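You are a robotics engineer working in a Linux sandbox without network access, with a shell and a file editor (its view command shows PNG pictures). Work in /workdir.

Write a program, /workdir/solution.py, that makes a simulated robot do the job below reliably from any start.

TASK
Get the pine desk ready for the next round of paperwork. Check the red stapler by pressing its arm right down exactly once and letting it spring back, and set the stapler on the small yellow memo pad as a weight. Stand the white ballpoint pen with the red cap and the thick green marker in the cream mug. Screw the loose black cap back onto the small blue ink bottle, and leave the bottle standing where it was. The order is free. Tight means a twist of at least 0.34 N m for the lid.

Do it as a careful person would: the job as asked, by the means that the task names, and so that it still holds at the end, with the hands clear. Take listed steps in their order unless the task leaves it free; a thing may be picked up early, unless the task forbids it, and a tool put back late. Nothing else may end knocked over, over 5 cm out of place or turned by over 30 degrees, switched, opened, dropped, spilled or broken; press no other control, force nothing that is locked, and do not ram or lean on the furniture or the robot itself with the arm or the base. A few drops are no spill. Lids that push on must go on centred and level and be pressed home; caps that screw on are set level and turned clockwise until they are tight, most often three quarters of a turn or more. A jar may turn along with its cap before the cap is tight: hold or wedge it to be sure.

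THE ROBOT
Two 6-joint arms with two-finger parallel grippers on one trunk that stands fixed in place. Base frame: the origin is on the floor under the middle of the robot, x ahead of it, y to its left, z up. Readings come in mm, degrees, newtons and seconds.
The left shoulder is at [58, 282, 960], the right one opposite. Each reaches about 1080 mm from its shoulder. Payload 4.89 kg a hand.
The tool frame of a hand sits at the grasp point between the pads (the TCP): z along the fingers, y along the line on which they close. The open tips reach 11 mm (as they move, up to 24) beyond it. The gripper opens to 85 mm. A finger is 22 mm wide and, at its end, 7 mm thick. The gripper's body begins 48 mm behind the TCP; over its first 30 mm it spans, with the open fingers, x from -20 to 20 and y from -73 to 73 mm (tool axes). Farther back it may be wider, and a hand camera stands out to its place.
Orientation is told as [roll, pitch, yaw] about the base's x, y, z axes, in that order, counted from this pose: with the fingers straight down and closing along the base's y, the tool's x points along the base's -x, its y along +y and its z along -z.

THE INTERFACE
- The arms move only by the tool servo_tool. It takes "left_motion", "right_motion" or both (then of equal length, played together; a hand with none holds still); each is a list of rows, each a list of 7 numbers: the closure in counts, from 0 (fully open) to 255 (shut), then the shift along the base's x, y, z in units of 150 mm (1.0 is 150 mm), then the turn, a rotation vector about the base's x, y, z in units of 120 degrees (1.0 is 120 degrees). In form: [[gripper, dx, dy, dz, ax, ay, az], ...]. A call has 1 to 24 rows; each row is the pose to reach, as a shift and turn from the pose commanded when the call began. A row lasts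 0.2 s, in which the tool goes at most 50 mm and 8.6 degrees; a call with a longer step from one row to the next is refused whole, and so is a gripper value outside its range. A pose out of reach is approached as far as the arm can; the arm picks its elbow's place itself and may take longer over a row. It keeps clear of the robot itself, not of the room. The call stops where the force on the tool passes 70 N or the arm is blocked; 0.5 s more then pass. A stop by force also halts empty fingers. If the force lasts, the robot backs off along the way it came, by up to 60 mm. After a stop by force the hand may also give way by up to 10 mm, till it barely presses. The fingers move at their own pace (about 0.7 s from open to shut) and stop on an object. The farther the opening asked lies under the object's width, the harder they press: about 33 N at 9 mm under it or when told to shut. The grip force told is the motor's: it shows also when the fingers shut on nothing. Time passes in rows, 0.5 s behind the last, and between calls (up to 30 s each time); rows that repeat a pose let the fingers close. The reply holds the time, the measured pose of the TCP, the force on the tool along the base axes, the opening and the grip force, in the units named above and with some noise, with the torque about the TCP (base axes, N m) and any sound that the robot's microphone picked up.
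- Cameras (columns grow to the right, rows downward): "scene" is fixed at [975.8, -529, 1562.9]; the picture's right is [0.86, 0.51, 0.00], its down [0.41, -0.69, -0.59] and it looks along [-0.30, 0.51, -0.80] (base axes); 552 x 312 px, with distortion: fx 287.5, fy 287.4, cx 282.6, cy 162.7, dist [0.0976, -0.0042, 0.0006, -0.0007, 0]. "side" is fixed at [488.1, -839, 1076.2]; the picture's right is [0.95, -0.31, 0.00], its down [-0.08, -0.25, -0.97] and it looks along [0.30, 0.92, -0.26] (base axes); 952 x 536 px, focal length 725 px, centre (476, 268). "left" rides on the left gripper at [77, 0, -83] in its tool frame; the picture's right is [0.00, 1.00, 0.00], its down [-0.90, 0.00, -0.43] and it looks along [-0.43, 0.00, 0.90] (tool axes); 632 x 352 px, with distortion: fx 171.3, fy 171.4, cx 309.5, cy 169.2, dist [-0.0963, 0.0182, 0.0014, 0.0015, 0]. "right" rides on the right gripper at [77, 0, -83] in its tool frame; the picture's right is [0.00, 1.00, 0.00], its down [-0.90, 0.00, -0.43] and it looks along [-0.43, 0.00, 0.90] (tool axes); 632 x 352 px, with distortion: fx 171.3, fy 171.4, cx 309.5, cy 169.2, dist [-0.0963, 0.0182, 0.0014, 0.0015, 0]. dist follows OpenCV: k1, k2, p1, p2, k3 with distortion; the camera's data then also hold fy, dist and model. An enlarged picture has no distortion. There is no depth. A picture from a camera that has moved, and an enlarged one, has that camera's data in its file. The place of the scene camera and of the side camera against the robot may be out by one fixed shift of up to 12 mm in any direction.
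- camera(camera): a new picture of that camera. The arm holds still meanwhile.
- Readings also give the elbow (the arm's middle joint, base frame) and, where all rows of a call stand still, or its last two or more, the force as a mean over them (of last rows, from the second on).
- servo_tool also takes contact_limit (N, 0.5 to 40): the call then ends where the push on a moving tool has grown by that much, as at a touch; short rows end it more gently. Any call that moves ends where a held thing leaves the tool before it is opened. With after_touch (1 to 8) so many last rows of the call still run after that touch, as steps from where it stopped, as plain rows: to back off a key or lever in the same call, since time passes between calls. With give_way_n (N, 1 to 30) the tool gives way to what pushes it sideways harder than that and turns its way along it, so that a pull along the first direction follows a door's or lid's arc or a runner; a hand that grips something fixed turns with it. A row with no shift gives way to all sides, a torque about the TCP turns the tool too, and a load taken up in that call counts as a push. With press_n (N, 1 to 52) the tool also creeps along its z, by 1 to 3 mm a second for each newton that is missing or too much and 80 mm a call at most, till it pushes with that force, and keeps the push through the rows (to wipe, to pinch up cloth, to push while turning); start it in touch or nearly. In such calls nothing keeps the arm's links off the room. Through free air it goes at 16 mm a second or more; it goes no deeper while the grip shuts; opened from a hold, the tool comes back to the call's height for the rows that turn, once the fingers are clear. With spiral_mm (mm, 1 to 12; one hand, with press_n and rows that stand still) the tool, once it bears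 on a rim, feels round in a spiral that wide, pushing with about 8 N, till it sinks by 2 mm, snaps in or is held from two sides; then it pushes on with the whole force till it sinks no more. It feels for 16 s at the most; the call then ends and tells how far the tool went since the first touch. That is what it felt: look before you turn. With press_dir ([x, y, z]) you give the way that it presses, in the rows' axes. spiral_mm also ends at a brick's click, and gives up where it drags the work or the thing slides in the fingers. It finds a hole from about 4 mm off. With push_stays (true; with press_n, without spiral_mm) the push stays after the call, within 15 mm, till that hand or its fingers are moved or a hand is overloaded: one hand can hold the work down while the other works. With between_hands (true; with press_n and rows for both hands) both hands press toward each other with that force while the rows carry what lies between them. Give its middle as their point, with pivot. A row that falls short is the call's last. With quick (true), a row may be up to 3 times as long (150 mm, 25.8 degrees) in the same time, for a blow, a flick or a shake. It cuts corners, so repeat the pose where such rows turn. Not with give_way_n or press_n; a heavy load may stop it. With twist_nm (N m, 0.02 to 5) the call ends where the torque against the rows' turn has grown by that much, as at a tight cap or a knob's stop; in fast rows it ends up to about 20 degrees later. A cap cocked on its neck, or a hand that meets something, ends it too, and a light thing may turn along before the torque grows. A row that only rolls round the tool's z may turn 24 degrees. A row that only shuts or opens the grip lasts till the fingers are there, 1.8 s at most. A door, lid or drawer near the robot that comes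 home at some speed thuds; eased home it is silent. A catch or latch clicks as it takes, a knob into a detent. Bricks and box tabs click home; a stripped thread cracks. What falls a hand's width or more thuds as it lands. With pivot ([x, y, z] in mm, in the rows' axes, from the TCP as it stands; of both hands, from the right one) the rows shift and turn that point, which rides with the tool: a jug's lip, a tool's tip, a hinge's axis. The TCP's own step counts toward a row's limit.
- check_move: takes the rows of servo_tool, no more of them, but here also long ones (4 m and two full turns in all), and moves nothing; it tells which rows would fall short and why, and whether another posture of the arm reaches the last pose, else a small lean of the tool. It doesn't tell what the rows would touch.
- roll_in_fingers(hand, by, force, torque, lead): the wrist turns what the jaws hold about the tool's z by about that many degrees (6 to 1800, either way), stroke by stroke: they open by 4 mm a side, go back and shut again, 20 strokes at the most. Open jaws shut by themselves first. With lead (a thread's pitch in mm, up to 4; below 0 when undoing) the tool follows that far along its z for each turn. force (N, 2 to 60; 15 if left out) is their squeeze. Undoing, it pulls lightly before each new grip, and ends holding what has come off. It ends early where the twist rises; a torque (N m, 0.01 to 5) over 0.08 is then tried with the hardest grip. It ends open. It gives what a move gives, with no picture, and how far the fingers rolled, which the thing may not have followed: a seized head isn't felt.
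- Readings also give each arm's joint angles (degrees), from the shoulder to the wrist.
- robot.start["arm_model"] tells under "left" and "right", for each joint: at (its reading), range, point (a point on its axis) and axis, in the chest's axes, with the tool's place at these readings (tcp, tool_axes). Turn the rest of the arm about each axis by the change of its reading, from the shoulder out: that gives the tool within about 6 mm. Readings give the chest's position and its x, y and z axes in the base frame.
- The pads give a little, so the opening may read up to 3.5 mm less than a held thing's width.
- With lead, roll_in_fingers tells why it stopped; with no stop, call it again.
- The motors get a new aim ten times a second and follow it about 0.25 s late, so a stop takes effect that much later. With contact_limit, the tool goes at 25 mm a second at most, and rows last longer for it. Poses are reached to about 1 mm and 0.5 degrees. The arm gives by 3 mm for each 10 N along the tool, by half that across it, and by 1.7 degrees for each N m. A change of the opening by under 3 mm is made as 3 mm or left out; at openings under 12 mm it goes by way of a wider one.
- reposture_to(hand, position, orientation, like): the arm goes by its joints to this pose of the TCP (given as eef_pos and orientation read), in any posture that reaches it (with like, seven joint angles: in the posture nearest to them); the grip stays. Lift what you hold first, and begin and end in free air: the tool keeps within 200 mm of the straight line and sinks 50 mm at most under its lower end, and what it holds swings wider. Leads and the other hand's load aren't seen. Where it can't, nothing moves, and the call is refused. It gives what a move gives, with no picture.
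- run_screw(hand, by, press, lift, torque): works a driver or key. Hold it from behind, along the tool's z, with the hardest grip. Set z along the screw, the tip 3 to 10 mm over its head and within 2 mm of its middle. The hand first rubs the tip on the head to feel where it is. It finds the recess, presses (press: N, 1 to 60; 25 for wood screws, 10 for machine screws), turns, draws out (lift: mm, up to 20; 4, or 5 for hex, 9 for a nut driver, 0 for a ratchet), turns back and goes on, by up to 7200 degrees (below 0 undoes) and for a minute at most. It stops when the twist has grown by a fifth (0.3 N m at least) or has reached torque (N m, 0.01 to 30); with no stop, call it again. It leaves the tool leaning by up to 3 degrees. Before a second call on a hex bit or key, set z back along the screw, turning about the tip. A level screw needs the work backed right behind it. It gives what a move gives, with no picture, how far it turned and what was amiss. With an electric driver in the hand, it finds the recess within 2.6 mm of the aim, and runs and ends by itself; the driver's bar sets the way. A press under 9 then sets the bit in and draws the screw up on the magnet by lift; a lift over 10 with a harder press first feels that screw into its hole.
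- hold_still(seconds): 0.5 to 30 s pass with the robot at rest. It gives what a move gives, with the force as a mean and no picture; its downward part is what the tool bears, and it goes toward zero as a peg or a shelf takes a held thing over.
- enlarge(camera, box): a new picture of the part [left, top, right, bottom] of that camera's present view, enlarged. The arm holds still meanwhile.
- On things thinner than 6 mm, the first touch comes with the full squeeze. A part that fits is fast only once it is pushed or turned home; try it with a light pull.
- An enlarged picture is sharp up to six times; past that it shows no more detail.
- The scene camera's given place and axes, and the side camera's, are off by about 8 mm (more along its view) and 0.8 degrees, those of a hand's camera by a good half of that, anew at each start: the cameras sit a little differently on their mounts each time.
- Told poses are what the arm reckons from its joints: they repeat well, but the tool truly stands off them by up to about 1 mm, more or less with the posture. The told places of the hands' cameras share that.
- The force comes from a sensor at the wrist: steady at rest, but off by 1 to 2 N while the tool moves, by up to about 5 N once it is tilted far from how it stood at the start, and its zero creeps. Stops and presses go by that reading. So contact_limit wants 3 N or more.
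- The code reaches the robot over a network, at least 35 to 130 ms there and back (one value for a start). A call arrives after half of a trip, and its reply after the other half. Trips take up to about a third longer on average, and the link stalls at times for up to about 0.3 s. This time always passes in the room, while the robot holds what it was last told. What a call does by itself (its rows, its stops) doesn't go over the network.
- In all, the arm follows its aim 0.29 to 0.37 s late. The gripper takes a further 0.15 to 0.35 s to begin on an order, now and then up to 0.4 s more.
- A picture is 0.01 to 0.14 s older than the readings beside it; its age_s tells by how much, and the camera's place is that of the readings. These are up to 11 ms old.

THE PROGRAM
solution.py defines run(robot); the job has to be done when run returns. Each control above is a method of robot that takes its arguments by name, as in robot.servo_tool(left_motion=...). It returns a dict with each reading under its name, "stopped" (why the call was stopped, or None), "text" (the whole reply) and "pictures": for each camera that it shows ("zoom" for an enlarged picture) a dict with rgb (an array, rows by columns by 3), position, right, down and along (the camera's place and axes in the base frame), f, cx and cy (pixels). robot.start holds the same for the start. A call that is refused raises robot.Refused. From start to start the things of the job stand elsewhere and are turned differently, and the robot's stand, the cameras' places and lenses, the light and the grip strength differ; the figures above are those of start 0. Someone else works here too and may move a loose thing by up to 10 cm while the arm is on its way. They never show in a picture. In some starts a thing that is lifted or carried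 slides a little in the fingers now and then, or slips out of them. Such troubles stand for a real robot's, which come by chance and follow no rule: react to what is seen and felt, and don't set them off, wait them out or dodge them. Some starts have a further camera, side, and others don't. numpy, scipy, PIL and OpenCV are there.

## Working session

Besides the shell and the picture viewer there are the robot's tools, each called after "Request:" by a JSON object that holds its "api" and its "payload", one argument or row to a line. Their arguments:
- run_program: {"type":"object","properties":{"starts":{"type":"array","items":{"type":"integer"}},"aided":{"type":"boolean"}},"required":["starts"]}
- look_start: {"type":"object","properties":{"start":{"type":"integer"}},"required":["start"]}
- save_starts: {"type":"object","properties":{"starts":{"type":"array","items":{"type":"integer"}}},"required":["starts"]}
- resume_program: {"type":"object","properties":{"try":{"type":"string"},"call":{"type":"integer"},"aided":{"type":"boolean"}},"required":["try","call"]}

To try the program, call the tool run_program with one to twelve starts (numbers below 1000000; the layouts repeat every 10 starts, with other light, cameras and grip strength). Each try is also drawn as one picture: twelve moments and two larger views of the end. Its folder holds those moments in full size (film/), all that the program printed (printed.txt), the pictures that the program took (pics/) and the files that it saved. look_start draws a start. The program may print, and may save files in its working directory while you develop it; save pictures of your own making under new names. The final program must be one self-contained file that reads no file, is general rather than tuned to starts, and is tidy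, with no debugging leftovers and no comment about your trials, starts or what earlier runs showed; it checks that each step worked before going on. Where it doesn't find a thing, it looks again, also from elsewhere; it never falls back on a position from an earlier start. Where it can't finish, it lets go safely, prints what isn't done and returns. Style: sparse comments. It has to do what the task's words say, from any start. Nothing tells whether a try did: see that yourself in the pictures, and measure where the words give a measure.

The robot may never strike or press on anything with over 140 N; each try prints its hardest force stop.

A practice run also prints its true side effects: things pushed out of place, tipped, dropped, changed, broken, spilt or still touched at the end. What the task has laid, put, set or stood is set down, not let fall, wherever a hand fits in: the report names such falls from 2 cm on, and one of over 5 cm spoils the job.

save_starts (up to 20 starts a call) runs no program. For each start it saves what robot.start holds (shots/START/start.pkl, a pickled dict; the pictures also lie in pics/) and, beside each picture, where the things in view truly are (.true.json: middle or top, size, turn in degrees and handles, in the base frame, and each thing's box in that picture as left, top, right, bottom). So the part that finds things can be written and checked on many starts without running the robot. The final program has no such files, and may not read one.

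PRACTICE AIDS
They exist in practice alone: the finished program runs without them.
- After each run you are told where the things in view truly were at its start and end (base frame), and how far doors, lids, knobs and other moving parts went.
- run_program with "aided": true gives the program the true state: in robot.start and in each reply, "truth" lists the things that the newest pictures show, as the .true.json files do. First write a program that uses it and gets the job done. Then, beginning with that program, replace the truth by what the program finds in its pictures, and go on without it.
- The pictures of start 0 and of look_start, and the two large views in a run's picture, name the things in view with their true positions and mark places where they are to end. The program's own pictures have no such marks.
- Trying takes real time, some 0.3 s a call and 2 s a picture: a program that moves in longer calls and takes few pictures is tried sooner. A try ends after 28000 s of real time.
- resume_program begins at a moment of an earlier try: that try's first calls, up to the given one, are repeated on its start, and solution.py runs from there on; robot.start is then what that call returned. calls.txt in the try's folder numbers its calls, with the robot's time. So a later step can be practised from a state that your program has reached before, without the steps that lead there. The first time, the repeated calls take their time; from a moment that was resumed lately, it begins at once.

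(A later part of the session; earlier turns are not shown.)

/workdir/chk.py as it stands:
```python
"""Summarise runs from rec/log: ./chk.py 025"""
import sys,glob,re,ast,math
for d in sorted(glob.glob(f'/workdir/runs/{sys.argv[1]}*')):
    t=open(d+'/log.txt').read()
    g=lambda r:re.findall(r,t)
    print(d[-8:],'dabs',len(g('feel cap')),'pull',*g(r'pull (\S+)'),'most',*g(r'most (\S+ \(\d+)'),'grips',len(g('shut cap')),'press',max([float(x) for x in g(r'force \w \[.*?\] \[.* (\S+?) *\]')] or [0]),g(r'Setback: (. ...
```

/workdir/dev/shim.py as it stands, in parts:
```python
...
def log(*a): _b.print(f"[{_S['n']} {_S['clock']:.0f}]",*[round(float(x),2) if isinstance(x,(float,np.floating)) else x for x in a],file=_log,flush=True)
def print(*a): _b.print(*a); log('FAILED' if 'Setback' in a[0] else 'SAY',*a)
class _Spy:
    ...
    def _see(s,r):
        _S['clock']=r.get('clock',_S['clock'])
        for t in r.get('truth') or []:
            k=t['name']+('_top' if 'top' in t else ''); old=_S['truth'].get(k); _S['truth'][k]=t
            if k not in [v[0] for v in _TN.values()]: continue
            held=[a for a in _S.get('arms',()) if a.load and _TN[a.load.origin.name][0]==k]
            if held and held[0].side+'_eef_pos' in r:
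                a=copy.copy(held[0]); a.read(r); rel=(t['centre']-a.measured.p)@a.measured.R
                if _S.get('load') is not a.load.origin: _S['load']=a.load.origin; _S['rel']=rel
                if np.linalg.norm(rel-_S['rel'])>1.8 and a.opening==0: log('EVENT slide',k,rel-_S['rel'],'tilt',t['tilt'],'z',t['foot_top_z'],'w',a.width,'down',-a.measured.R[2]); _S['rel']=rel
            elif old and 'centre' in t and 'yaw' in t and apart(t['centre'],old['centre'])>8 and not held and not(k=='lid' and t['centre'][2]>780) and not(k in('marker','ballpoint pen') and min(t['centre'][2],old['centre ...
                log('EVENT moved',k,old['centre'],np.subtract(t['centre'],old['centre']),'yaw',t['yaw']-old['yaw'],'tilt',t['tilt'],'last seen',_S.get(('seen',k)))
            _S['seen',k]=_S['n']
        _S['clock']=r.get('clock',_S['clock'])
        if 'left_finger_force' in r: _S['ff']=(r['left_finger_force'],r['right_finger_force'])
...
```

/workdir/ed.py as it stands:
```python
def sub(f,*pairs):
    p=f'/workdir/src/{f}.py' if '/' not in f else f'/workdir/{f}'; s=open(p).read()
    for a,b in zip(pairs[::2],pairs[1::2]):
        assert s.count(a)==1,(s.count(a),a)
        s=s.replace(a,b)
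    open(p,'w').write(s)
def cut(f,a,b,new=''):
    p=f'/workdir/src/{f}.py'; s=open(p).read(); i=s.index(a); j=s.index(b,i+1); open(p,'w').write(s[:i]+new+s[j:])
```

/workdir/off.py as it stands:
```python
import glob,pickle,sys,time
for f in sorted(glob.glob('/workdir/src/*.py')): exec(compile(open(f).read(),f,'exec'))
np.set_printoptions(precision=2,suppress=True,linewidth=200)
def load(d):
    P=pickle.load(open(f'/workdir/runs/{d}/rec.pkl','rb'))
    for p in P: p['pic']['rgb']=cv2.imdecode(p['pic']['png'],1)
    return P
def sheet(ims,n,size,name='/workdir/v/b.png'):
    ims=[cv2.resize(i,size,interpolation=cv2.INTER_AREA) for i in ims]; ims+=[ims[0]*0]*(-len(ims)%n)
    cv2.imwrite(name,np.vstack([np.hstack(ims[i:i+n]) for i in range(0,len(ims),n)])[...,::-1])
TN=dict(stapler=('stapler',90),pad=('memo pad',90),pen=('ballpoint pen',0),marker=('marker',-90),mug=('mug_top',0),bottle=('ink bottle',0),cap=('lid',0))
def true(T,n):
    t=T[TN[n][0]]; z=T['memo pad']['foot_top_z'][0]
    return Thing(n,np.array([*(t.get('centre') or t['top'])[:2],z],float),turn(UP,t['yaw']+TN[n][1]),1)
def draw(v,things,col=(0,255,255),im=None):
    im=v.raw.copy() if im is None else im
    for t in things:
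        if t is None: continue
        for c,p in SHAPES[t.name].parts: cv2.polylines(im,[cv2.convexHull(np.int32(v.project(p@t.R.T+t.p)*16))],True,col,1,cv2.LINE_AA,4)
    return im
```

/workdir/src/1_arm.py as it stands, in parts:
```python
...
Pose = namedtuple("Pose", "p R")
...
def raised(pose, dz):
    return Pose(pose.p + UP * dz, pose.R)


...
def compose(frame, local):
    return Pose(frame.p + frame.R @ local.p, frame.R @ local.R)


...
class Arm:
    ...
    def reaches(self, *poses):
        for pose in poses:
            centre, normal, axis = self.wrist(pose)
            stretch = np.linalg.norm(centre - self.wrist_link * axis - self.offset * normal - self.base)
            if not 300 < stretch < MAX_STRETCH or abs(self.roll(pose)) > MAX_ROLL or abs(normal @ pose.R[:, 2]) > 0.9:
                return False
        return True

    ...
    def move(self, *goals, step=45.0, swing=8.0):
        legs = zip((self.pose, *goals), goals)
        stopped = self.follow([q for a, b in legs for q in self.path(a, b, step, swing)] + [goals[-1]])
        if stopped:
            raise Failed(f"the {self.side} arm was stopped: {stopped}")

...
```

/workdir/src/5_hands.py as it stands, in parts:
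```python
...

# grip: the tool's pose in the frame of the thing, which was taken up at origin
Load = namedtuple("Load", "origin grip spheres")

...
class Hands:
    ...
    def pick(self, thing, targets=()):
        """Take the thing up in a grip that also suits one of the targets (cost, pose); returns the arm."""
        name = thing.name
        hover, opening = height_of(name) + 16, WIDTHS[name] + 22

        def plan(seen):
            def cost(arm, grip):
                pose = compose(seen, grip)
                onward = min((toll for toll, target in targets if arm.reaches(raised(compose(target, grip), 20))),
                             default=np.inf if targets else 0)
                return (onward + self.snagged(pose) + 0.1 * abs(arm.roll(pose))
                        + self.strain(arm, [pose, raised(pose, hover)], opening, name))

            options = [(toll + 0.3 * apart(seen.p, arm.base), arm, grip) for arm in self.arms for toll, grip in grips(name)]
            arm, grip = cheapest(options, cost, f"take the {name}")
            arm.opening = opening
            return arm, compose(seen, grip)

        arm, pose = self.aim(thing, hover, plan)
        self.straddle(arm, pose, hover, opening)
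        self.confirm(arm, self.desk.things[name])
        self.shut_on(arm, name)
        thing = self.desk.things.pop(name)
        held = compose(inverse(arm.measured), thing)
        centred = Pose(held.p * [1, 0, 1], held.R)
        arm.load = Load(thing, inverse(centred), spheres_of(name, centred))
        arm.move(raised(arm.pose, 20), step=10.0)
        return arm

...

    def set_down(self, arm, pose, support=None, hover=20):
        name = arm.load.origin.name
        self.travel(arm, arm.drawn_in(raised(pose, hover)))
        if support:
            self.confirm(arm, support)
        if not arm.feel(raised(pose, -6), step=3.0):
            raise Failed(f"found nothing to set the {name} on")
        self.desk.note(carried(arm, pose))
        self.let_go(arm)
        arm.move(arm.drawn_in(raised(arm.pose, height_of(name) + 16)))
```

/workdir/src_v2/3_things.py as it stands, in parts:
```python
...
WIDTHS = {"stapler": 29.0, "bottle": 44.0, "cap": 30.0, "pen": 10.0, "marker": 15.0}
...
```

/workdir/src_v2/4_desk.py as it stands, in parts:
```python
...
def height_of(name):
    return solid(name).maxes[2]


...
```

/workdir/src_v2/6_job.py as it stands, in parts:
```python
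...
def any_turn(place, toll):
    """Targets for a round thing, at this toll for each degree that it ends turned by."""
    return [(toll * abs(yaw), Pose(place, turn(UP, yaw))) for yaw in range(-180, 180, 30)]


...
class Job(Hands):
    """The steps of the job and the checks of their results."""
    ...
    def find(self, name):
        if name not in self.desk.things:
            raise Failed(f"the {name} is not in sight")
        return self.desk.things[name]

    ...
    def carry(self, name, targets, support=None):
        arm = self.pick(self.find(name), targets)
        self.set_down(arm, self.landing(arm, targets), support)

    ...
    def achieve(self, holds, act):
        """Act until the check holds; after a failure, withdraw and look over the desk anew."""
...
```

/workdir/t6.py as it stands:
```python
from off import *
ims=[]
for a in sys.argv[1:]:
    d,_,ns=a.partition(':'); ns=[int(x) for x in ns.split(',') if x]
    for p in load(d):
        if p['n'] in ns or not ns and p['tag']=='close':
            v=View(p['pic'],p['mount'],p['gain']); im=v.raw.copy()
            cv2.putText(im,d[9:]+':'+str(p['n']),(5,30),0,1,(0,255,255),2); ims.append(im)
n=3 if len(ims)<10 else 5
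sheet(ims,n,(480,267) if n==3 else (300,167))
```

Request:
{"api": "run_program", "payload": {
  "starts": [34,35,36,37,38,39],
  "aided": true
}}

```text
start 34: the program ran to its end; ended at 378 s after 235 calls; force stops 0; side effects: none; picture: runs/031_start34/film.png
truly, at the start (base frame, mm): stapler arm middle [886.0, -35.0, 796.0], turned to -0.0 degrees (shut 0.0, open 7.0); stapler middle [893.0, -35.0, 776.0], turned -91.0 degrees; memo pad middle [917.0, 135.0, 763.0], turned -91.0 degrees; ballpoint pen middle [780.0, -141.0, 764.0], turned 89.0 degrees; mug top [828.0, -233.0, 766.0], turned -91.0 degrees; marker middle [744.0, -610.0, 766.0], turned -18.0 degrees; ink bottle middle [802.0, 390.0, 786.0], turned -75.0 degrees; mug middle [827.0, -251.0, 807.0], turned -91.0 degrees; lid middle [786.0, 98.0, 765.0], turned -91.0 degrees
truly, at the end (base frame, mm): stapler arm middle [913.0, 130.0, 804.0], turned to -0.0 degrees (shut 0.0, open 7.0); stapler middle [916.0, 135.0, 784.0], turned -31.0 degrees; memo pad middle [917.0, 135.0, 763.0], turned -91.0 degrees; ballpoint pen middle [838.0, -243.0, 827.0], turned -26.0 degrees; mug top [828.0, -233.0, 766.0], turned -91.0 degrees; marker middle [838.0, -230.0, 828.0], turned 90.0 degrees; ink bottle middle [802.0, 391.0, 786.0], turned -86.0 degrees; lid middle [802.0, 391.0, 810.0], turned 54.0 degrees; mug middle [827.0, -251.0, 807.0], turned -91.0 degrees
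truly, parts that move: stapler arm turns from 0 (shut) to 7 (open) degrees: -0 at the start, -0 to 7.3 on the way, -0 at the end; blue phone stand back rest turns from 10 (shut) to 84 (open) degrees: 27 at the start, 27 to 27 on the way, 27 at the end; mouse left button slides from 0 (shut) to 2 (open) mm: -0 at the start, -0 to -0 on the way, -0 at the end; mouse right button slides from 0 (shut) to 2 (open) mm: -0 at the start, -0 to -0 on the way, -0 at the end; memo holder jaw turns from 0 (shut) to 25 (open) degrees: -0 at the start, -0 to -0 on the way, -0 at the end; keyboard number pad zero key slides from 0 (shut) to 3 (open) mm: -0 at the start, -0 to -0 on the way, -0 at the end; keyboard number pad three key slides from 0 (shut) to 3 (open) mm: -0 at the start, -0 to -0 on the way, -0 at the end; keyboard number pad two key slides from 0 (shut) to 3 (open) mm: -0 at the start, -0 to -0 on the way, -0 at the end
The desk is ready.

start 35: the program ran to its end; ended at 362 s after 222 calls; force stops 0; side effects: none; picture: runs/031_start35/film.png
truly, at the start (base frame, mm): stapler arm middle [848.0, 122.0, 777.0], turned to -0.0 degrees (shut 0.0, open 7.0); stapler middle [854.0, 123.0, 758.0], turned -85.0 degrees; memo pad middle [859.0, 294.0, 745.0], turned -85.0 degrees; ballpoint pen middle [754.0, 5.0, 745.0], turned 95.0 degrees; mug top [812.0, -82.0, 748.0], turned -85.0 degrees; marker middle [940.0, -311.0, 748.0], turned 173.0 degrees; ink bottle middle [723.0, 398.0, 767.0], turned -110.0 degrees; mug middle [813.0, -99.0, 788.0], turned -85.0 degrees; lid middle [733.0, 243.0, 746.0], turned -85.0 degrees
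truly, at the end (base frame, mm): stapler arm middle [858.0, 287.0, 785.0], turned to -0.0 degrees (shut 0.0, open 7.0); stapler middle [858.0, 293.0, 766.0], turned 5.0 degrees; memo pad middle [859.0, 294.0, 745.0], turned -85.0 degrees; ballpoint pen middle [825.0, -72.0, 810.0], turned 37.0 degrees; mug top [812.0, -82.0, 748.0], turned -85.0 degrees; marker middle [822.0, -85.0, 810.0], turned -84.0 degrees; ink bottle middle [722.0, 398.0, 767.0], turned -114.0 degrees; lid middle [722.0, 398.0, 792.0], turned 72.0 degrees
truly, parts that move: stapler arm turns from 0 (shut) to 7 (open) degrees: -0 at the start, -0 to 7.3 on the way, -0 at the end; mouse right button slides from 0 (shut) to 2 (open) mm: -0 at the start, -0 to -0 on the way, -0 at the end; pine desk right first drawer slides from 0 (shut) to 400 (open) mm: 0 at the start, 0 to 0 on the way, 0 at the end; mouse left button slides from 0 (shut) to 2 (open) mm: -0 at the start, -0 to -0 on the way, -0 at the end; memo holder jaw turns from 0 (shut) to 25 (open) degrees: -0 at the start, -0 to -0 on the way, -0 at the end; blue phone stand back rest turns from 10 (shut) to 84 (open) degrees: 27 at the start, 27 to 27 on the way, 27 at the end; keyboard number pad zero key slides from 0 (shut) to 3 (open) mm: -0 at the start, -0 to -0 on the way, -0 at the end; keyboard right key slides from 0 (shut) to 3 (open) mm: -0 at the start, -0 to -0 on the way, -0 at the end
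The desk is ready.

start 36: the program ran to its end; ended at 384 s after 227 calls; force stops 0; side effects: none; picture: runs/031_start36/film.png
truly, at the start (base frame, mm): stapler arm middle [907.0, -30.0, 777.0], turned to -0.0 degrees (shut 0.0, open 7.0); stapler middle [913.0, -30.0, 757.0], turned -94.0 degrees; memo pad middle [946.0, 138.0, 744.0], turned -94.0 degrees; ballpoint pen middle [794.0, -130.0, 745.0], turned 86.0 degrees; mug top [837.0, -225.0, 747.0], turned -94.0 degrees; marker middle [885.0, -394.0, 748.0], turned -126.0 degrees; ink bottle middle [946.0, 352.0, 767.0], turned -72.0 degrees; mug middle [836.0, -243.0, 788.0], turned -94.0 degrees; lid middle [813.0, 108.0, 746.0], turned -94.0 degrees
truly, at the end (base frame, mm): stapler arm middle [939.0, 134.0, 785.0], turned to -0.0 degrees (shut 0.0, open 7.0); stapler middle [945.0, 137.0, 765.0], turned -65.0 degrees; memo pad middle [946.0, 138.0, 744.0], turned -94.0 degrees; ballpoint pen middle [856.0, -238.0, 812.0], turned 15.0 degrees; mug top [837.0, -225.0, 747.0], turned -94.0 degrees; marker middle [847.0, -222.0, 810.0], turned 81.0 degrees; ink bottle middle [945.0, 352.0, 767.0], turned -86.0 degrees; mug middle [836.0, -243.0, 788.0], turned -94.0 degrees
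truly, parts that move: stapler arm turns from 0 (shut) to 7 (open) degrees: -0 at the start, -0 to 7.3 on the way, -0 at the end; blue phone stand back rest turns from 10 (shut) to 84 (open) degrees: 27 at the start, 27 to 27 on the way, 27 at the end; mouse left button slides from 0 (shut) to 2 (open) mm: -0 at the start, -0 to -0 on the way, -0 at the end; mouse right button slides from 0 (shut) to 2 (open) mm: -0 at the start, -0 to -0 on the way, -0 at the end; memo holder jaw turns from 0 (shut) to 25 (open) degrees: -0 at the start, -0 to -0 on the way, -0 at the end; keyboard number pad zero key slides from 0 (shut) to 3 (open) mm: -0 at the start, -0 to -0 on the way, -0 at the end; keyboard number pad three key slides from 0 (shut) to 3 (open) mm: -0 at the start, -0 to -0 on the way, -0 at the end; keyboard number pad two key slides from 0 (shut) to 3 (open) mm: -0 at the start, -0 to -0 on the way, -0 at the end
The desk is ready.

start 37: the program ran to its end; ended at 393 s after 226 calls; force stops 0; side effects: none; picture: runs/031_start37/film.png
truly, at the start (base frame, mm): stapler arm middle [848.0, -38.0, 795.0], turned to -0.0 degrees (shut 0.0, open 7.0); stapler middle [854.0, -38.0, 775.0], turned -92.0 degrees; memo pad middle [881.0, 131.0, 762.0], turned -92.0 degrees; ballpoint pen middle [740.0, -143.0, 763.0], turned 88.0 degrees; mug top [786.0, -236.0, 765.0], turned -92.0 degrees; marker middle [750.0, -603.0, 765.0], turned -40.0 degrees; ink bottle middle [749.0, 379.0, 785.0], turned 104.0 degrees; mug middle [785.0, -254.0, 806.0], turned -92.0 degrees; lid middle [749.0, 96.0, 764.0], turned -92.0 degrees
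truly, at the end (base frame, mm): stapler arm middle [881.0, 124.0, 803.0], turned to -0.0 degrees (shut 0.0, open 7.0); stapler middle [881.0, 130.0, 783.0], turned -2.0 degrees; memo pad middle [881.0, 131.0, 762.0], turned -92.0 degrees; ballpoint pen middle [804.0, -249.0, 830.0], turned 17.0 degrees; mug top [786.0, -236.0, 765.0], turned -92.0 degrees; marker middle [796.0, -233.0, 827.0], turned -90.0 degrees; ink bottle middle [748.0, 379.0, 785.0], turned 105.0 degrees; lid middle [748.0, 379.0, 809.0], turned 67.0 degrees; mug middle [785.0, -254.0, 806.0], turned -92.0 degrees; tape dispenser middle [802.0, 598.0, 790.0], turned 178.0 degrees
truly, parts that move: stapler arm turns from 0 (shut) to 7 (open) degrees: -0 at the start, -0 to 7.3 on the way, -0 at the end; blue phone stand back rest turns from 10 (shut) to 84 (open) degrees: 27 at the start, 27 to 27 on the way, 27 at the end; mouse left button slides from 0 (shut) to 2 (open) mm: -0 at the start, -0 to -0 on the way, -0 at the end; mouse right button slides from 0 (shut) to 2 (open) mm: -0 at the start, -0 to -0 on the way, -0 at the end; memo holder jaw turns from 0 (shut) to 25 (open) degrees: -0 at the start, -0 to -0 on the way, -0 at the end; keyboard number pad zero key slides from 0 (shut) to 3 (open) mm: -0 at the start, -0 to -0 on the way, -0 at the end; keyboard number pad three key slides from 0 (shut) to 3 (open) mm: -0 at the start, -0 to -0 on the way, -0 at the end; keyboard number pad two key slides from 0 (shut) to 3 (open) mm: -0 at the start, -0 to -0 on the way, -0 at the end
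The desk is ready.

start 38: the program ran to its end; ended at 362 s after 230 calls; force stops 0; side effects: none; picture: runs/031_start38/film.png
truly, at the start (base frame, mm): stapler arm middle [887.0, 21.0, 788.0], turned to -0.0 degrees (shut 0.0, open 7.0); stapler middle [893.0, 22.0, 768.0], turned -89.0 degrees; memo pad middle [910.0, 192.0, 755.0], turned -89.0 degrees; ballpoint pen middle [784.0, -89.0, 756.0], turned 91.0 degrees; mug top [836.0, -179.0, 758.0], turned -89.0 degrees; marker middle [812.0, -407.0, 758.0], turned 77.0 degrees; ink bottle middle [880.0, 288.0, 778.0], turned -51.0 degrees; lid middle [781.0, 150.0, 757.0], turned -89.0 degrees; green phone stand back rest middle [1014.0, 280.0, 801.0], turned to 27.0 degrees (shut 10.0, open 84.0); mug middle [836.0, -197.0, 799.0], turned -89.0 degrees; green phone stand middle [1014.0, 280.0, 758.0], turned -89.0 degrees; keyboard control key middle [1058.0, 226.0, 771.0], slid to -0.0 (shut 0.0, open 3.0)
truly, at the end (base frame, mm): stapler arm middle [905.0, 188.0, 796.0], turned to -0.0 degrees (shut 0.0, open 7.0); stapler middle [910.0, 192.0, 776.0], turned -59.0 degrees; memo pad middle [910.0, 192.0, 755.0], turned -89.0 degrees; ballpoint pen middle [847.0, -167.0, 820.0], turned -15.0 degrees; mug top [836.0, -179.0, 758.0], turned -89.0 degrees; marker middle [846.0, -183.0, 820.0], turned 89.0 degrees; ink bottle middle [881.0, 289.0, 778.0], turned -55.0 degrees; lid middle [881.0, 289.0, 802.0], turned 95.0 degrees; mug middle [836.0, -197.0, 799.0], turned -89.0 degrees
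truly, parts that move: stapler arm turns from 0 (shut) to 7 (open) degrees: -0 at the start, -0 to 7.3 on the way, -0 at the end; green phone stand back rest turns from 10 (shut) to 84 (open) degrees: 27 at the start, 27 to 27 on the way, 27 at the end; keyboard control key slides from 0 (shut) to 3 (open) mm: -0 at the start, -0 to -0 on the way, -0 at the end; blue phone stand back rest turns from 10 (shut) to 84 (open) degrees: 27 at the start, 27 to 27 on the way, 27 at the end; mouse left button slides from 0 (shut) to 2 (open) mm: -0 at the start, -0 to -0 on the way, -0 at the end; pine desk right first drawer slides from 0 (shut) to 400 (open) mm: 0 at the start, 0 to 0 on the way, 0 at the end; memo holder jaw turns from 0 (shut) to 25 (open) degrees: -0 at the start, -0 to -0 on the way, -0 at the end; keyboard number pad zero key slides from 0 (shut) to 3 (open) mm: -0 at the start, -0 to -0 on the way, -0 at the end
The desk is ready.

start 39: the program ran to its end; ended at 511 s after 304 calls; force stops 0; side effects: memo pad n1 was pushed out of place; picture: runs/031_start39/film.png
truly, at the start (base frame, mm): stapler arm middle [871.0, 24.0, 783.0], turned to -0.0 degrees (shut 0.0, open 7.0); stapler middle [877.0, 24.0, 763.0], turned -93.0 degrees; memo pad middle [906.0, 193.0, 750.0], turned -93.0 degrees; ballpoint pen middle [762.0, -79.0, 751.0], turned 87.0 degrees; mug top [808.0, -173.0, 753.0], turned -93.0 degrees; marker middle [743.0, -536.0, 753.0], turned 71.0 degrees; ink bottle middle [887.0, 413.0, 773.0], turned -44.0 degrees; lid middle [774.0, 159.0, 752.0], turned -93.0 degrees; mug middle [807.0, -191.0, 794.0], turned -93.0 degrees
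truly, at the end (base frame, mm): stapler arm middle [882.0, 265.0, 791.0], turned to -0.0 degrees (shut 0.0, open 7.0); stapler middle [885.0, 260.0, 771.0], turned -152.0 degrees; memo pad middle [884.0, 260.0, 750.0], turned -62.0 degrees; ballpoint pen middle [814.0, -158.0, 814.0], turned -71.0 degrees; mug top [808.0, -173.0, 753.0], turned -93.0 degrees; marker middle [824.0, -169.0, 819.0], turned 51.0 degrees; ink bottle middle [887.0, 411.0, 773.0], turned -44.0 degrees; mug middle [807.0, -191.0, 794.0], turned -93.0 degrees; lid middle [887.0, 411.0, 797.0], turned 67.0 degrees
truly, parts that move: stapler arm turns from 0 (shut) to 7 (open) degrees: -0 at the start, -0 to 7.3 on the way, -0 at the end; memo holder jaw turns from 0 (shut) to 25 (open) degrees: -0 at the start, -0 to -0 on the way, -0 at the end; blue phone stand back rest turns from 10 (shut) to 84 (open) degrees: 27 at the start, 27 to 27 on the way, 27 at the end; pine desk right first drawer slides from 0 (shut) to 400 (open) mm: 0 at the start, 0 to 0 on the way, 0 at the end; mouse left button slides from 0 (shut) to 2 (open) mm: -0 at the start, -0 to -0 on the way, -0 at the end; mouse right button slides from 0 (shut) to 2 (open) mm: -0 at the start, -0 to -0 on the way, -0 at the end; keyboard number pad three key slides from 0 (shut) to 3 (open) mm: -0 at the start, -0 to -0 on the way, -0 at the end; keyboard number pad zero key slides from 0 (shut) to 3 (open) mm: -0 at the start, -0 to -0 on the way, -0 at the end
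Setback: the pad is no longer under the hand
Setback: the right arm was stopped: stopped in row 13 (right hand): the held thing left the tool; the commanded pose is now the measured one
The desk is ready.
```

```bash
cd /workdir && python3 chk.py 031; ./ev 031_start39 'EVENT|FAILED|!|pad|stapler|press' 240 60; cat runs/031_start39/printed.txt | head
```

```text
_start34 dabs 3 pull 0.42/0.64 most 0.54 (25 grips 4 press 48.5 [] []
_start35 dabs 3 pull 0.41/0.65 most 0.53 (31 grips 4 press 38.7 [] []
_start36 dabs 3 pull 0.41/0.64 most 0.54 (28 grips 4 press 28.6 [] []
_start37 dabs 3 pull 0.45/0.65 most 0.57 (30 grips 4 press 50.7 [] []
_start38 dabs 5 pull 0.41/0.68 most 0.54 (30 grips 4 press 36.6 [] []
_start39 dabs 3 pull 0.43/0.65 most 0.53 (38 grips 4 press 38.2 ['the pad is no longer under the hand', 'the right arm was stopped: stopped in row 13'] []
== 031_start39
[25 50] stock [bottle [-0. -1.3 0. ] 0 s0.95, cap [ 0.5 -0.9 0. ] 0 s1.00, marker [-0.8 0.7 0. ] 0 s0.92, mug [ 1.3 -0.4 0. ] -1 s0.98, pen [1. 1.1 0. ] 0 s0.91, stapler [ 0.3 -0.8 0. ] 0 s0.93, pad [-0.1 -0.8 0. ] 0 s0.87] cpu3.3
[42 88] EVENT moved ink bottle [888, 413, 773] [10. 10. 13.] yaw -1 tilt 0 last seen 41
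[44 90] EVENT moved ink bottle [898, 423, 786] [-10. -9. 0.] yaw 0 tilt 0 last seen 43
[55 109] EVENT slide ink bottle [-9.6 0.2 19.7] tilt 5 z [746, 803] w 43.1 down [-0. -0. 1.]
[137 238] inspect l [878 26 904] y0 t15 stapler [ 1.3 -0.3 0. ] 0 s0.96 cpu0.2
[140 241] stays stapler 0.91 0
[153 257] pressed True True
[155 259] inspect l [922 228 921] y-15 t-0 pad [ 0.2 -0.8 0. ] 0 s0.88 cpu0.2
[157 262] inspect l [898 44 921] y-3 t8 stapler [ 0.9 -1.3 0. ] 0 s0.98 cpu0.2
[160 267] stays stapler 0.89 0
[161 269] shut stapler l [878 23 789] y-3 t8 27.9 [-1.8 0. 2.2] (37.9, 0.1)
[163 273] EVENT moved memo pad [906, 193, 750] [-22. 67. 0.] yaw 31 tilt 0 last seen 162
[164 273] stays pad 0.61 40.25
[164 273] FAILED Setback: the pad is no longer under the hand
[168 281] feel stapler True [-0.2 -0.3 26.2] [-1.1 -0.2 -1.3] {c: [879, 22, 763], yaw: -92, tilt: 0, z: [746, 780]}
[194 321] stock [marker [ 0.3 -0.9 0. ] 0 s0.94, mug [ 0.3 -0.5 0. ] -2 s0.98, pen [1.1 0.9 0. ] 0 s0.92, pad [ 0.2 -0.8 0. ] -0 s0.86, bottle [-0.3 -0.5 0. ] 0 s0.97, stapler [0.5 0.9 0. ] -1 s0.98] cpu3.7
[196 327] inspect l [940 248 861] y-11 t-0 pad [ 0.2 -0.9 0. ] -0 s0.88 cpu0.2
[198 329] inspect l [899 43 921] y-3 t8 stapler [ 0.2 -0.6 0. ] -0 s0.97 cpu0.1
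[201 335] stays stapler 0.89 2
[202 336] shut stapler l [879 21 789] y-2 t8 27.9 [-0.5 -0.1 0.2] (37.5, 0.2)
[205 341] stays pad 0.77 6
[206 343] feel stapler True [ 0.6 -0.1 6.2] [ 0.1 0.1 -1. ] {c: [885, 260, 772], yaw: -152, tilt: 0, z: [754, 789]}
[210 348] stays stapler 0.94 0
[210 348] stays pad 0.9 0
[221 374] EVENT slide marker [-0.2 -1.4 1.7] tilt 73 z [858, 994] w 14.9 down [ 0.8 -0. 0.6]
[239 400] EVENT slide ballpoint pen [ -4.2 48.3 101.9] tilt 90 z [744, 758] w 0 down [0. 0.6 0.8]
[239 400] ! servo_tool [heard: thud, stopped in row 13 (right hand): the held thing left the tool; the commanded pose is now the measured one]
[239 400] FAILED Setback: the right arm was stopped: stopped in row 13 (right hand): the held thing left the tool; the commanded pose is now the measured one
[264 437] stock [mug [-1.5 -0.1 0. ] 0 s0.90, pad [ 0.2 -0.9 0. ] -0 s0.88, bottle [-0.1 1. 0. ] 0 s0.97, stapler [-0.8 -0.9 8. ] -0 s1.00, marker [ 8.5 2. 68.2] 39 s0.94, pen [ 0.4 -1. 0. ] -90 s0.60] cpu2.7
[291 494] stays stapler 0.95 0
[291 494] stays pad 0.89 0
 stapler {c: [885, 260, 771], yaw: -152, tilt: 0, z: [754, 788]} 
 memo pad {c: [884, 260, 750], yaw: -62, tilt: 0, z: [746, 754]} 
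Setback: the pad is no longer under the hand
Setback: the right arm was stopped: stopped in row 13 (right hand): the held thing left the tool; the commanded pose is now the measured one
The desk is ready.
```

```bash
cd /workdir && awk -F'[[ ]' '$2>=160 && $2<=169' runs/031_start39/log.txt | cut -c1-260; sed -n 160,170p runs/031_start39/calls.txt | cut -c1-300; ls runs/031_start39 runs/031_start39/film; python3 t6.py 031_start39:155,160,164,196,205,210; python3 - <<'E'
from off import *
for p in load('031_start39'):
    if p['n'] in (160,164,205): print(p['n'],p['truth']['stapler'],p['truth']['memo pad'])
E
```

```text
[160 267] stays stapler 0.89 0.0
[161 269] shut stapler l [878  23 789] y-3 t8 27.9 [-1.8  0.   2.2] (37.9, 0.1)
[163 273] EVENT moved memo pad [906.0, 193.0, 750.0] [-22.  67.   0.] yaw 31.0 tilt 0 last seen 162
[164 273] stays pad 0.61 40.25
[164 273] FAILED Setback: the pad is no longer under the hand
[168 281] feel stapler True [-0.2 -0.3 26.2] [-1.1 -0.2 -1.3] {'centre': [879.0, 22.0, 763.0], 'yaw': -92.0, 'tilt': 0, 'foot_top_z': [746.0, 780.0]}
160 267.1 s enlarge
161 269.3 s servo_tool
162 270.7 s servo_tool
163 273.0 s servo_tool
164 273.2 s enlarge
165 274.2 s servo_tool
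166 275.3 s servo_tool
167 277.7 s servo_tool
168 281.3 s servo_tool
169 282.7 s servo_tool
170 284.0 s servo_tool
runs/031_start39:
calls.txt
film
film.png
log.txt
pics
printed.txt
rec.pkl
solution.py

runs/031_start39/film:
00_0s.png
01_23s.png
02_68s.png
03_88s.png
04_112s.png
05_146s.png
06_184s.png
07_228s.png
08_284s.png
09_335s.png
10_423s.png
11_511s.png
160 {'name': 'stapler', 'centre': [878.0, 24.0, 763.0], 'size': [40.0, 135.0, 34.0], 'yaw': -93.0, 'tilt': 0, 'foot_top_z': [746.0, 780.0]} {'name': 'memo pad', 'centre': [906.0, 193.0, 750.0], 'size': [100.0, 75.0, 8.0], 'yaw': -93.0, 'tilt': 0, 'foot_top_z': [746.0, 754.0]}
164 {'name': 'stapler', 'centre': [906.0, 192.0, 771.0], 'size': [40.0, 135.0, 34.0], 'yaw': -62.0, 'tilt': 0, 'foot_top_z': [753.0, 788.0]} {'name': 'memo pad', 'centre': [884.0, 260.0, 750.0], 'size': [100.0, 75.0, 8.0], 'yaw': -62.0, 'tilt': 0, 'foot_top_z': [746.0, 754.0]}
205 {'name': 'stapler', 'centre': [884.0, 260.0, 791.0], 'size': [40.0, 135.0, 34.0], 'yaw': -152.0, 'tilt': 0, 'foot_top_z': [774.0, 809.0]} {'name': 'memo pad', 'centre': [884.0, 260.0, 750.0], 'size': [100.0, 75.0, 8.0], 'yaw': -62.0, 'tilt': 0, 'foot_top_z': [746.0, 754.0]}
```

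View /workdir/v/b.png

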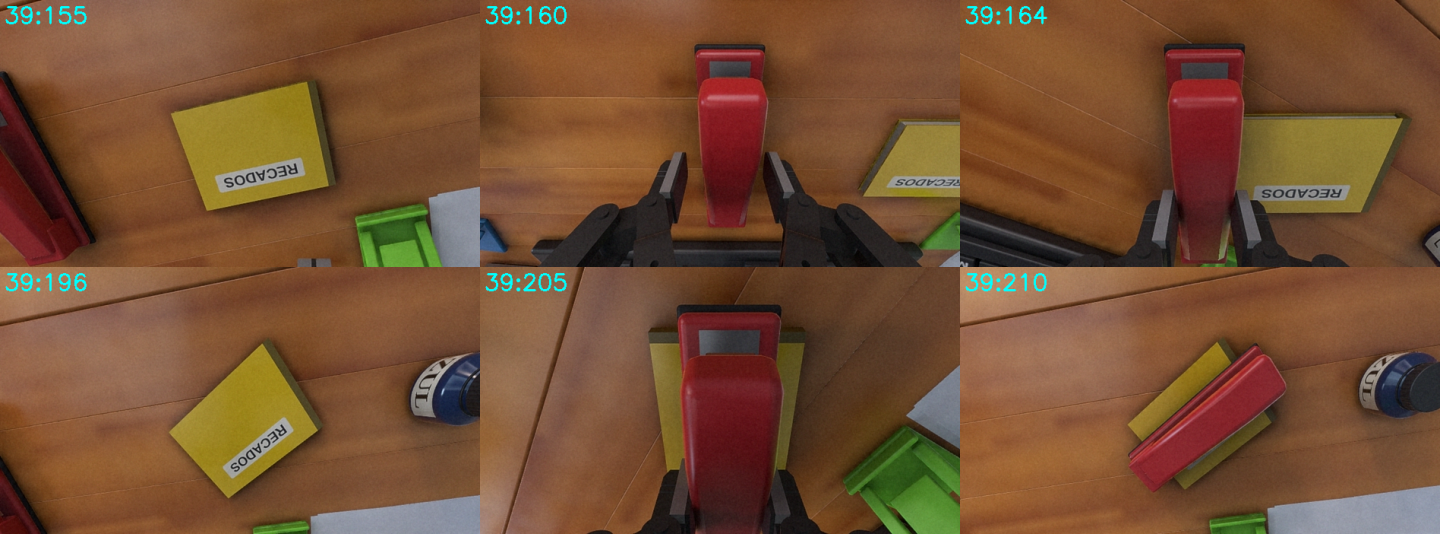

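```bash
cd /workdir && python3 - <<'E'
from ed import sub
sub('5_hands','''
# grip: the tool's''','''CARRY_HEIGHT = 40.0  # a load that slides down to the fingertips still clears flat things

# grip: the tool's''',
'arm.reaches(raised(compose(target, grip), 20))','arm.reaches(raised(compose(target, grip), lift))',
'''        hover, opening = height_of(name) + 16, WIDTHS[name] + 22
''','''        hover, opening = height_of(name) + 16, WIDTHS[name] + 22
        lift = min(hover, CARRY_HEIGHT)
''',
'arm.move(raised(arm.pose, 20), step=10.0)','arm.move(raised(arm.pose, lift), step=10.0)',
'support=None, hover=20','support=None, hover=CARRY_HEIGHT')
sub('dev/shim.py',"_S['load']=a.load.origin; _S['rel']=rel","_S['load']=a.load.origin; _S['rel']=(old['centre']-held[0].measured.p)@held[0].measured.R")
E
cat dev/wave.py; ./mk
```

```text
def _run(robot):
    job=Job(robot); job.achieve(lambda: job.surveys, job.get_bearings)
    for name in ['pen','marker']*9:
        done=[]
        def act():
            mug=job.find('mug'); arm=job.pick(job.find(name))
            job.travel(arm,Pose(mug.p+[14,0,238],attitude(0,53))); log('WAVED',name,arm.width)
            job.set_down(arm,compose(arm.load.origin,arm.load.grip)); done.append(1)
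        job.achieve(lambda: done, act)
```

```bash
cd /workdir && cat > dev/heavy.py <<'E'
def _run(robot):
    job=Job(robot); job.achieve(lambda: job.surveys, job.get_bearings)
    job.achieve(lambda: job.tight, job.screw_cap)
    home=job.find('stapler'); spot=job.find('bottle').p
    for i in range(6):
        log('R',job.achieve(job.bottle_in_place, job.return_bottle),job.achieve(job.stapler_on_pad, job.weigh_pad))
        if i==5: break
        for name,t in (('stapler',[(0,Pose(home.p,home.R))]),('bottle',any_turn(spot,1))):
            done=[]; job.loose|={'stapler','pad'}
            job.achieve(lambda: done, lambda:(job.carry(name,t),done.append(1)))
E
./mk dev/heavy.py
```

```text
(no output)
```

Request:
{"api": "run_program", "payload": {
  "starts": [39,17,32,23],
  "aided": true
}}

```text
start 39: the program ran to its end; ended at 1063 s after 618 calls; force stops 0; side effects: none; picture: runs/032_start39/film.png
truly, at the start (base frame, mm): stapler arm middle [871.0, 24.0, 783.0], turned to -0.0 degrees (shut 0.0, open 7.0); stapler middle [877.0, 24.0, 763.0], turned -93.0 degrees; memo pad middle [906.0, 193.0, 750.0], turned -93.0 degrees; ballpoint pen middle [762.0, -79.0, 751.0], turned 87.0 degrees; mug top [808.0, -173.0, 753.0], turned -93.0 degrees; marker middle [743.0, -536.0, 753.0], turned 71.0 degrees; ink bottle middle [887.0, 413.0, 773.0], turned -44.0 degrees; lid middle [774.0, 159.0, 752.0], turned -93.0 degrees; mug middle [807.0, -191.0, 794.0], turned -93.0 degrees
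truly, at the end (base frame, mm): stapler arm middle [900.0, 188.0, 791.0], turned to -0.0 degrees (shut 0.0, open 7.0); stapler middle [906.0, 190.0, 771.0], turned -63.0 degrees; memo pad middle [906.0, 192.0, 750.0], turned -93.0 degrees; ballpoint pen middle [762.0, -79.0, 751.0], turned 87.0 degrees; mug top [808.0, -173.0, 753.0], turned -93.0 degrees; marker middle [743.0, -536.0, 753.0], turned 71.0 degrees; ink bottle middle [886.0, 413.0, 773.0], turned 15.0 degrees; green phone stand back rest middle [1015.0, 275.0, 796.0], turned to 27.0 degrees (shut 10.0, open 84.0); keyboard control key middle [1055.0, 217.0, 766.0], slid to -0.0 (shut 0.0, open 3.0); green phone stand middle [1015.0, 275.0, 753.0], turned -93.0 degrees; keyboard space key middle [1050.0, 103.0, 766.0], slid to -0.0 (shut 0.0, open 3.0); keyboard z key middle [1075.0, 182.0, 766.0], slid to -0.0 (shut 0.0, open 3.0); keyboard shift key middle [1076.0, 213.0, 766.0], slid to -0.0 (shut 0.0, open 3.0); keyboard tab key middle [1114.0, 217.0, 766.0], slid to -0.0 (shut 0.0, open 3.0); lid middle [886.0, 413.0, 797.0], turned 121.0 degrees; keyboard dash key middle [1066.0, 12.0, 766.0], slid to -0.0 (shut 0.0, open 3.0)
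truly, parts that move: stapler arm turns from 0 (shut) to 7 (open) degrees: -0 at the start, -0 to -0 on the way, -0 at the end; memo holder jaw turns from 0 (shut) to 25 (open) degrees: -0 at the start, -0 to -0 on the way, -0 at the end; blue phone stand back rest turns from 10 (shut) to 84 (open) degrees: 27 at the start, 27 to 27 on the way, 27 at the end; pine desk right first drawer slides from 0 (shut) to 400 (open) mm: 0 at the start, 0 to 0 on the way, 0 at the end; mouse left button slides from 0 (shut) to 2 (open) mm: -0 at the start, -0 to -0 on the way, -0 at the end; mouse right button slides from 0 (shut) to 2 (open) mm: -0 at the start, -0 to -0 on the way, -0 at the end; keyboard number pad three key slides from 0 (shut) to 3 (open) mm: -0 at the start, -0 to -0 on the way, -0 at the end; keyboard number pad zero key slides from 0 (shut) to 3 (open) mm: -0 at the start, -0 to -0 on the way, -0 at the end
Setback: the stapler is no longer under the hand
Setback: the left arm was stopped: stopped in row 9 (left hand): the held thing left the tool; the commanded pose is now the measured one
Setback: the left arm was stopped: stopped in row 7 (left hand): the held thing left the tool; the commanded pose is now the measured one
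Setback: the left arm was stopped: stopped in row 5 (left hand): the held thing left the tool; the commanded pose is now the measured one
Setback: the left arm was stopped: stopped in row 5 (left hand): the held thing left the tool; the commanded pose is now the measured one
Setback: the left arm was stopped: stopped in row 5 (left hand): the held thing left the tool; the commanded pose is now the measured one

start 17: the program ran to its end; ended at 860 s after 484 calls; force stops 0; side effects: none; picture: runs/032_start17/film.png
truly, at the start (base frame, mm): stapler arm middle [848.0, -38.0, 784.0], turned to -0.0 degrees (shut 0.0, open 7.0); stapler middle [854.0, -38.0, 764.0], turned -92.0 degrees; memo pad middle [881.0, 131.0, 751.0], turned -92.0 degrees; ballpoint pen middle [740.0, -143.0, 752.0], turned 88.0 degrees; mug top [786.0, -236.0, 754.0], turned -92.0 degrees; marker middle [750.0, -602.0, 754.0], turned -40.0 degrees; ink bottle middle [749.0, 379.0, 774.0], turned 104.0 degrees; mug middle [785.0, -254.0, 795.0], turned -92.0 degrees; lid middle [749.0, 96.0, 753.0], turned -92.0 degrees; blue phone stand back rest middle [977.0, -328.0, 797.0], turned to 27.0 degrees (shut 10.0, open 84.0); blue phone stand middle [977.0, -328.0, 754.0], turned -107.0 degrees
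truly, at the end (base frame, mm): stapler arm middle [882.0, 127.0, 792.0], turned to -0.0 degrees (shut 0.0, open 7.0); stapler middle [882.0, 133.0, 772.0], turned 5.0 degrees; memo pad middle [882.0, 132.0, 751.0], turned -85.0 degrees; ballpoint pen middle [740.0, -143.0, 752.0], turned 88.0 degrees; mug top [786.0, -236.0, 754.0], turned -92.0 degrees; marker middle [750.0, -602.0, 754.0], turned -40.0 degrees; ink bottle middle [748.0, 379.0, 774.0], turned 74.0 degrees; green phone stand back rest middle [989.0, 214.0, 797.0], turned to 27.0 degrees (shut 10.0, open 84.0); keyboard control key middle [1030.0, 157.0, 767.0], slid to -0.0 (shut 0.0, open 3.0); keyboard space key middle [1025.0, 42.0, 767.0], slid to -0.0 (shut 0.0, open 3.0); keyboard x key middle [1049.0, 103.0, 767.0], slid to -0.0 (shut 0.0, open 3.0); keyboard c key middle [1048.0, 84.0, 767.0], slid to -0.0 (shut 0.0, open 3.0); keyboard z key middle [1050.0, 122.0, 767.0], slid to -0.0 (shut 0.0, open 3.0); green phone stand middle [989.0, 214.0, 754.0], turned -92.0 degrees; keyboard v key middle [1047.0, 65.0, 767.0], slid to -0.0 (shut 0.0, open 3.0); keyboard b key middle [1046.0, 46.0, 767.0], slid to -0.0 (shut 0.0, open 3.0)
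truly, parts that move: stapler arm turns from 0 (shut) to 7 (open) degrees: -0 at the start, -0 to -0 on the way, -0 at the end; blue phone stand back rest turns from 10 (shut) to 84 (open) degrees: 27 at the start, 27 to 27 on the way, 27 at the end; mouse left button slides from 0 (shut) to 2 (open) mm: -0 at the start, -0 to -0 on the way, -0 at the end; mouse right button slides from 0 (shut) to 2 (open) mm: -0 at the start, -0 to -0 on the way, -0 at the end; memo holder jaw turns from 0 (shut) to 25 (open) degrees: -0 at the start, -0 to -0 on the way, -0 at the end; keyboard number pad zero key slides from 0 (shut) to 3 (open) mm: -0 at the start, -0 to -0 on the way, -0 at the end; keyboard number pad three key slides from 0 (shut) to 3 (open) mm: -0 at the start, -0 to -0 on the way, -0 at the end; keyboard number pad two key slides from 0 (shut) to 3 (open) mm: -0 at the start, -0 to -0 on the way, -0 at the end
Setback: the left arm was stopped: stopped in row 6 (left hand): the held thing left the tool; the commanded pose is now the measured one
Setback: the left arm was stopped: stopped in row 8 (left hand): the held thing left the tool; the commanded pose is now the measured one

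start 32: the program ran to its end; ended at 1183 s after 691 calls; force stops 0; side effects: ink bottle n1 tipped; ink bottle n1 was pushed out of place; picture: runs/032_start32/film.png
truly, at the start (base frame, mm): stapler arm middle [905.0, -22.0, 780.0], turned to -0.0 degrees (shut 0.0, open 7.0); stapler middle [911.0, -22.0, 760.0], turned -93.0 degrees; memo pad middle [941.0, 146.0, 747.0], turned -93.0 degrees; ballpoint pen middle [795.0, -125.0, 748.0], turned 87.0 degrees; mug top [840.0, -219.0, 750.0], turned -93.0 degrees; marker middle [817.0, -610.0, 750.0], turned 70.0 degrees; ink bottle middle [898.0, 385.0, 770.0], turned -133.0 degrees; mug middle [839.0, -236.0, 791.0], turned -93.0 degrees; lid middle [809.0, 114.0, 749.0], turned -93.0 degrees
truly, at the end (base frame, mm): stapler arm middle [936.0, 141.0, 788.0], turned to -0.0 degrees (shut 0.0, open 7.0); stapler middle [939.0, 146.0, 768.0], turned -32.0 degrees; memo pad middle [940.0, 147.0, 747.0], turned -92.0 degrees; ballpoint pen middle [795.0, -125.0, 748.0], turned 87.0 degrees; mug top [840.0, -219.0, 750.0], turned -93.0 degrees; marker middle [817.0, -610.0, 750.0], turned 70.0 degrees; ink bottle middle [903.0, 385.0, 764.0], turned 84.0 degrees; green phone stand back rest middle [1051.0, 227.0, 793.0], turned to 27.0 degrees (shut 10.0, open 84.0); green phone stand middle [1051.0, 227.0, 750.0], turned -93.0 degrees; keyboard control key middle [1091.0, 169.0, 763.0], slid to -0.0 (shut 0.0, open 3.0); keyboard z key middle [1110.0, 134.0, 763.0], slid to -0.0 (shut 0.0, open 3.0); keyboard shift key middle [1112.0, 165.0, 763.0], slid to -0.0 (shut 0.0, open 3.0); keyboard x key middle [1109.0, 115.0, 763.0], slid to -0.0 (shut 0.0, open 3.0); keyboard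 space key middle [1084.0, 54.0, 763.0], slid to -0.0 (shut 0.0, open 3.0); keyboard c key middle [1108.0, 96.0, 763.0], slid to -0.0 (shut 0.0, open 3.0); keyboard v key middle [1107.0, 77.0, 763.0], slid to -0.0 (shut 0.0, open 3.0)
truly, parts that move: stapler arm turns from 0 (shut) to 7 (open) degrees: -0 at the start, -0 to -0 on the way, -0 at the end; blue phone stand back rest turns from 10 (shut) to 84 (open) degrees: 27 at the start, 27 to 27 on the way, 27 at the end; mouse left button slides from 0 (shut) to 2 (open) mm: -0 at the start, -0 to -0 on the way, -0 at the end; mouse right button slides from 0 (shut) to 2 (open) mm: -0 at the start, -0 to -0 on the way, -0 at the end; keyboard number pad zero key slides from 0 (shut) to 3 (open) mm: -0 at the start, -0 to -0 on the way, -0 at the end; keyboard number pad three key slides from 0 (shut) to 3 (open) mm: -0 at the start, -0 to -0 on the way, -0 at the end; keyboard number pad two key slides from 0 (shut) to 3 (open) mm: -0 at the start, -0 to -0 on the way, -0 at the end; keyboard right key slides from 0 (shut) to 3 (open) mm: -0 at the start, -0 to -0 on the way, -0 at the end
Setback: the left arm was stopped: stopped in row 5 (left hand): the held thing left the tool; the commanded pose is now the measured one
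Setback: the left arm was stopped: stopped in row 5 (left hand): the held thing left the tool; the commanded pose is now the measured one
Setback: the fingers did not close on the bottle
Setback: found no way to take the bottle
Setback: the left hand met something on its way down
Setback: the fingers did not close on the bottle
Setback: the bottle is no longer under the hand
Setback: the fingers did not close on the bottle
Setback: the pad is no longer under the hand

start 23: the program ran to its end; ended at 1051 s after 609 calls; force stops 0; side effects: none; picture: runs/032_start23/film.png
truly, at the start (base frame, mm): stapler arm middle [882.0, -78.0, 783.0], turned to -0.0 degrees (shut 0.0, open 7.0); stapler middle [888.0, -79.0, 764.0], turned -97.0 degrees; memo pad middle [928.0, 87.0, 751.0], turned -97.0 degrees; ballpoint pen middle [766.0, -175.0, 751.0], turned 83.0 degrees; mug top [806.0, -271.0, 754.0], turned -97.0 degrees; marker middle [815.0, -573.0, 754.0], turned 9.0 degrees; ink bottle middle [834.0, 265.0, 773.0], turned -176.0 degrees; mug middle [803.0, -289.0, 794.0], turned -97.0 degrees; lid middle [794.0, 63.0, 752.0], turned -97.0 degrees
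truly, at the end (base frame, mm): stapler arm middle [921.0, 84.0, 791.0], turned to -0.0 degrees (shut 0.0, open 7.0); stapler middle [926.0, 86.0, 772.0], turned -69.0 degrees; memo pad middle [928.0, 87.0, 751.0], turned -98.0 degrees; ballpoint pen middle [766.0, -175.0, 751.0], turned 83.0 degrees; mug top [806.0, -271.0, 754.0], turned -97.0 degrees; marker middle [815.0, -573.0, 754.0], turned 9.0 degrees; ink bottle middle [832.0, 264.0, 773.0], turned -167.0 degrees; green phone stand back rest middle [1042.0, 162.0, 797.0], turned to 27.0 degrees (shut 10.0, open 84.0); lid middle [832.0, 264.0, 798.0], turned 106.0 degrees; green phone stand middle [1043.0, 161.0, 754.0], turned -97.0 degrees; keyboard control key middle [1079.0, 102.0, 767.0], slid to -0.0 (shut 0.0, open 3.0); keyboard z key middle [1096.0, 66.0, 767.0], slid to -0.0 (shut 0.0, open 3.0); keyboard shift key middle [1099.0, 96.0, 767.0], slid to -0.0 (shut 0.0, open 3.0); keyboard x key middle [1094.0, 47.0, 767.0], slid to -0.0 (shut 0.0, open 3.0); keyboard space key middle [1065.0, -12.0, 767.0], slid to -0.0 (shut 0.0, open 3.0); keyboard c key middle [1091.0, 28.0, 767.0], slid to -0.0 (shut 0.0, open 3.0)
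truly, parts that move: stapler arm turns from 0 (shut) to 7 (open) degrees: -0 at the start, -0 to -0 on the way, -0 at the end; blue phone stand back rest turns from 10 (shut) to 84 (open) degrees: 27 at the start, 27 to 27 on the way, 27 at the end; mouse left button slides from 0 (shut) to 2 (open) mm: -0 at the start, -0 to -0 on the way, -0 at the end; mouse right button slides from 0 (shut) to 2 (open) mm: -0 at the start, -0 to -0 on the way, -0 at the end; memo holder jaw turns from 0 (shut) to 25 (open) degrees: -0 at the start, -0 to -0 on the way, -0 at the end; answering machine page key slides from 0 (shut) to 2 (open) mm: -0 at the start, -0 to -0 on the way, -0 at the end; keyboard number pad zero key slides from 0 (shut) to 3 (open) mm: -0 at the start, -0 to -0 on the way, -0 at the end; keyboard right key slides from 0 (shut) to 3 (open) mm: -0 at the start, -0 to -0 on the way, -0 at the end
Setback: the left arm was stopped: stopped in row 5 (left hand): the held thing left the tool; the commanded pose is now the measured one
Setback: the right arm was stopped: stopped in row 5 (right hand): the held thing left the tool; the commanded pose is now the measured one
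Setback: found no way to take the stapler
Setback: found no way to take the stapler
Setback: found no way to take the stapler
Setback: found no way to take the stapler
```

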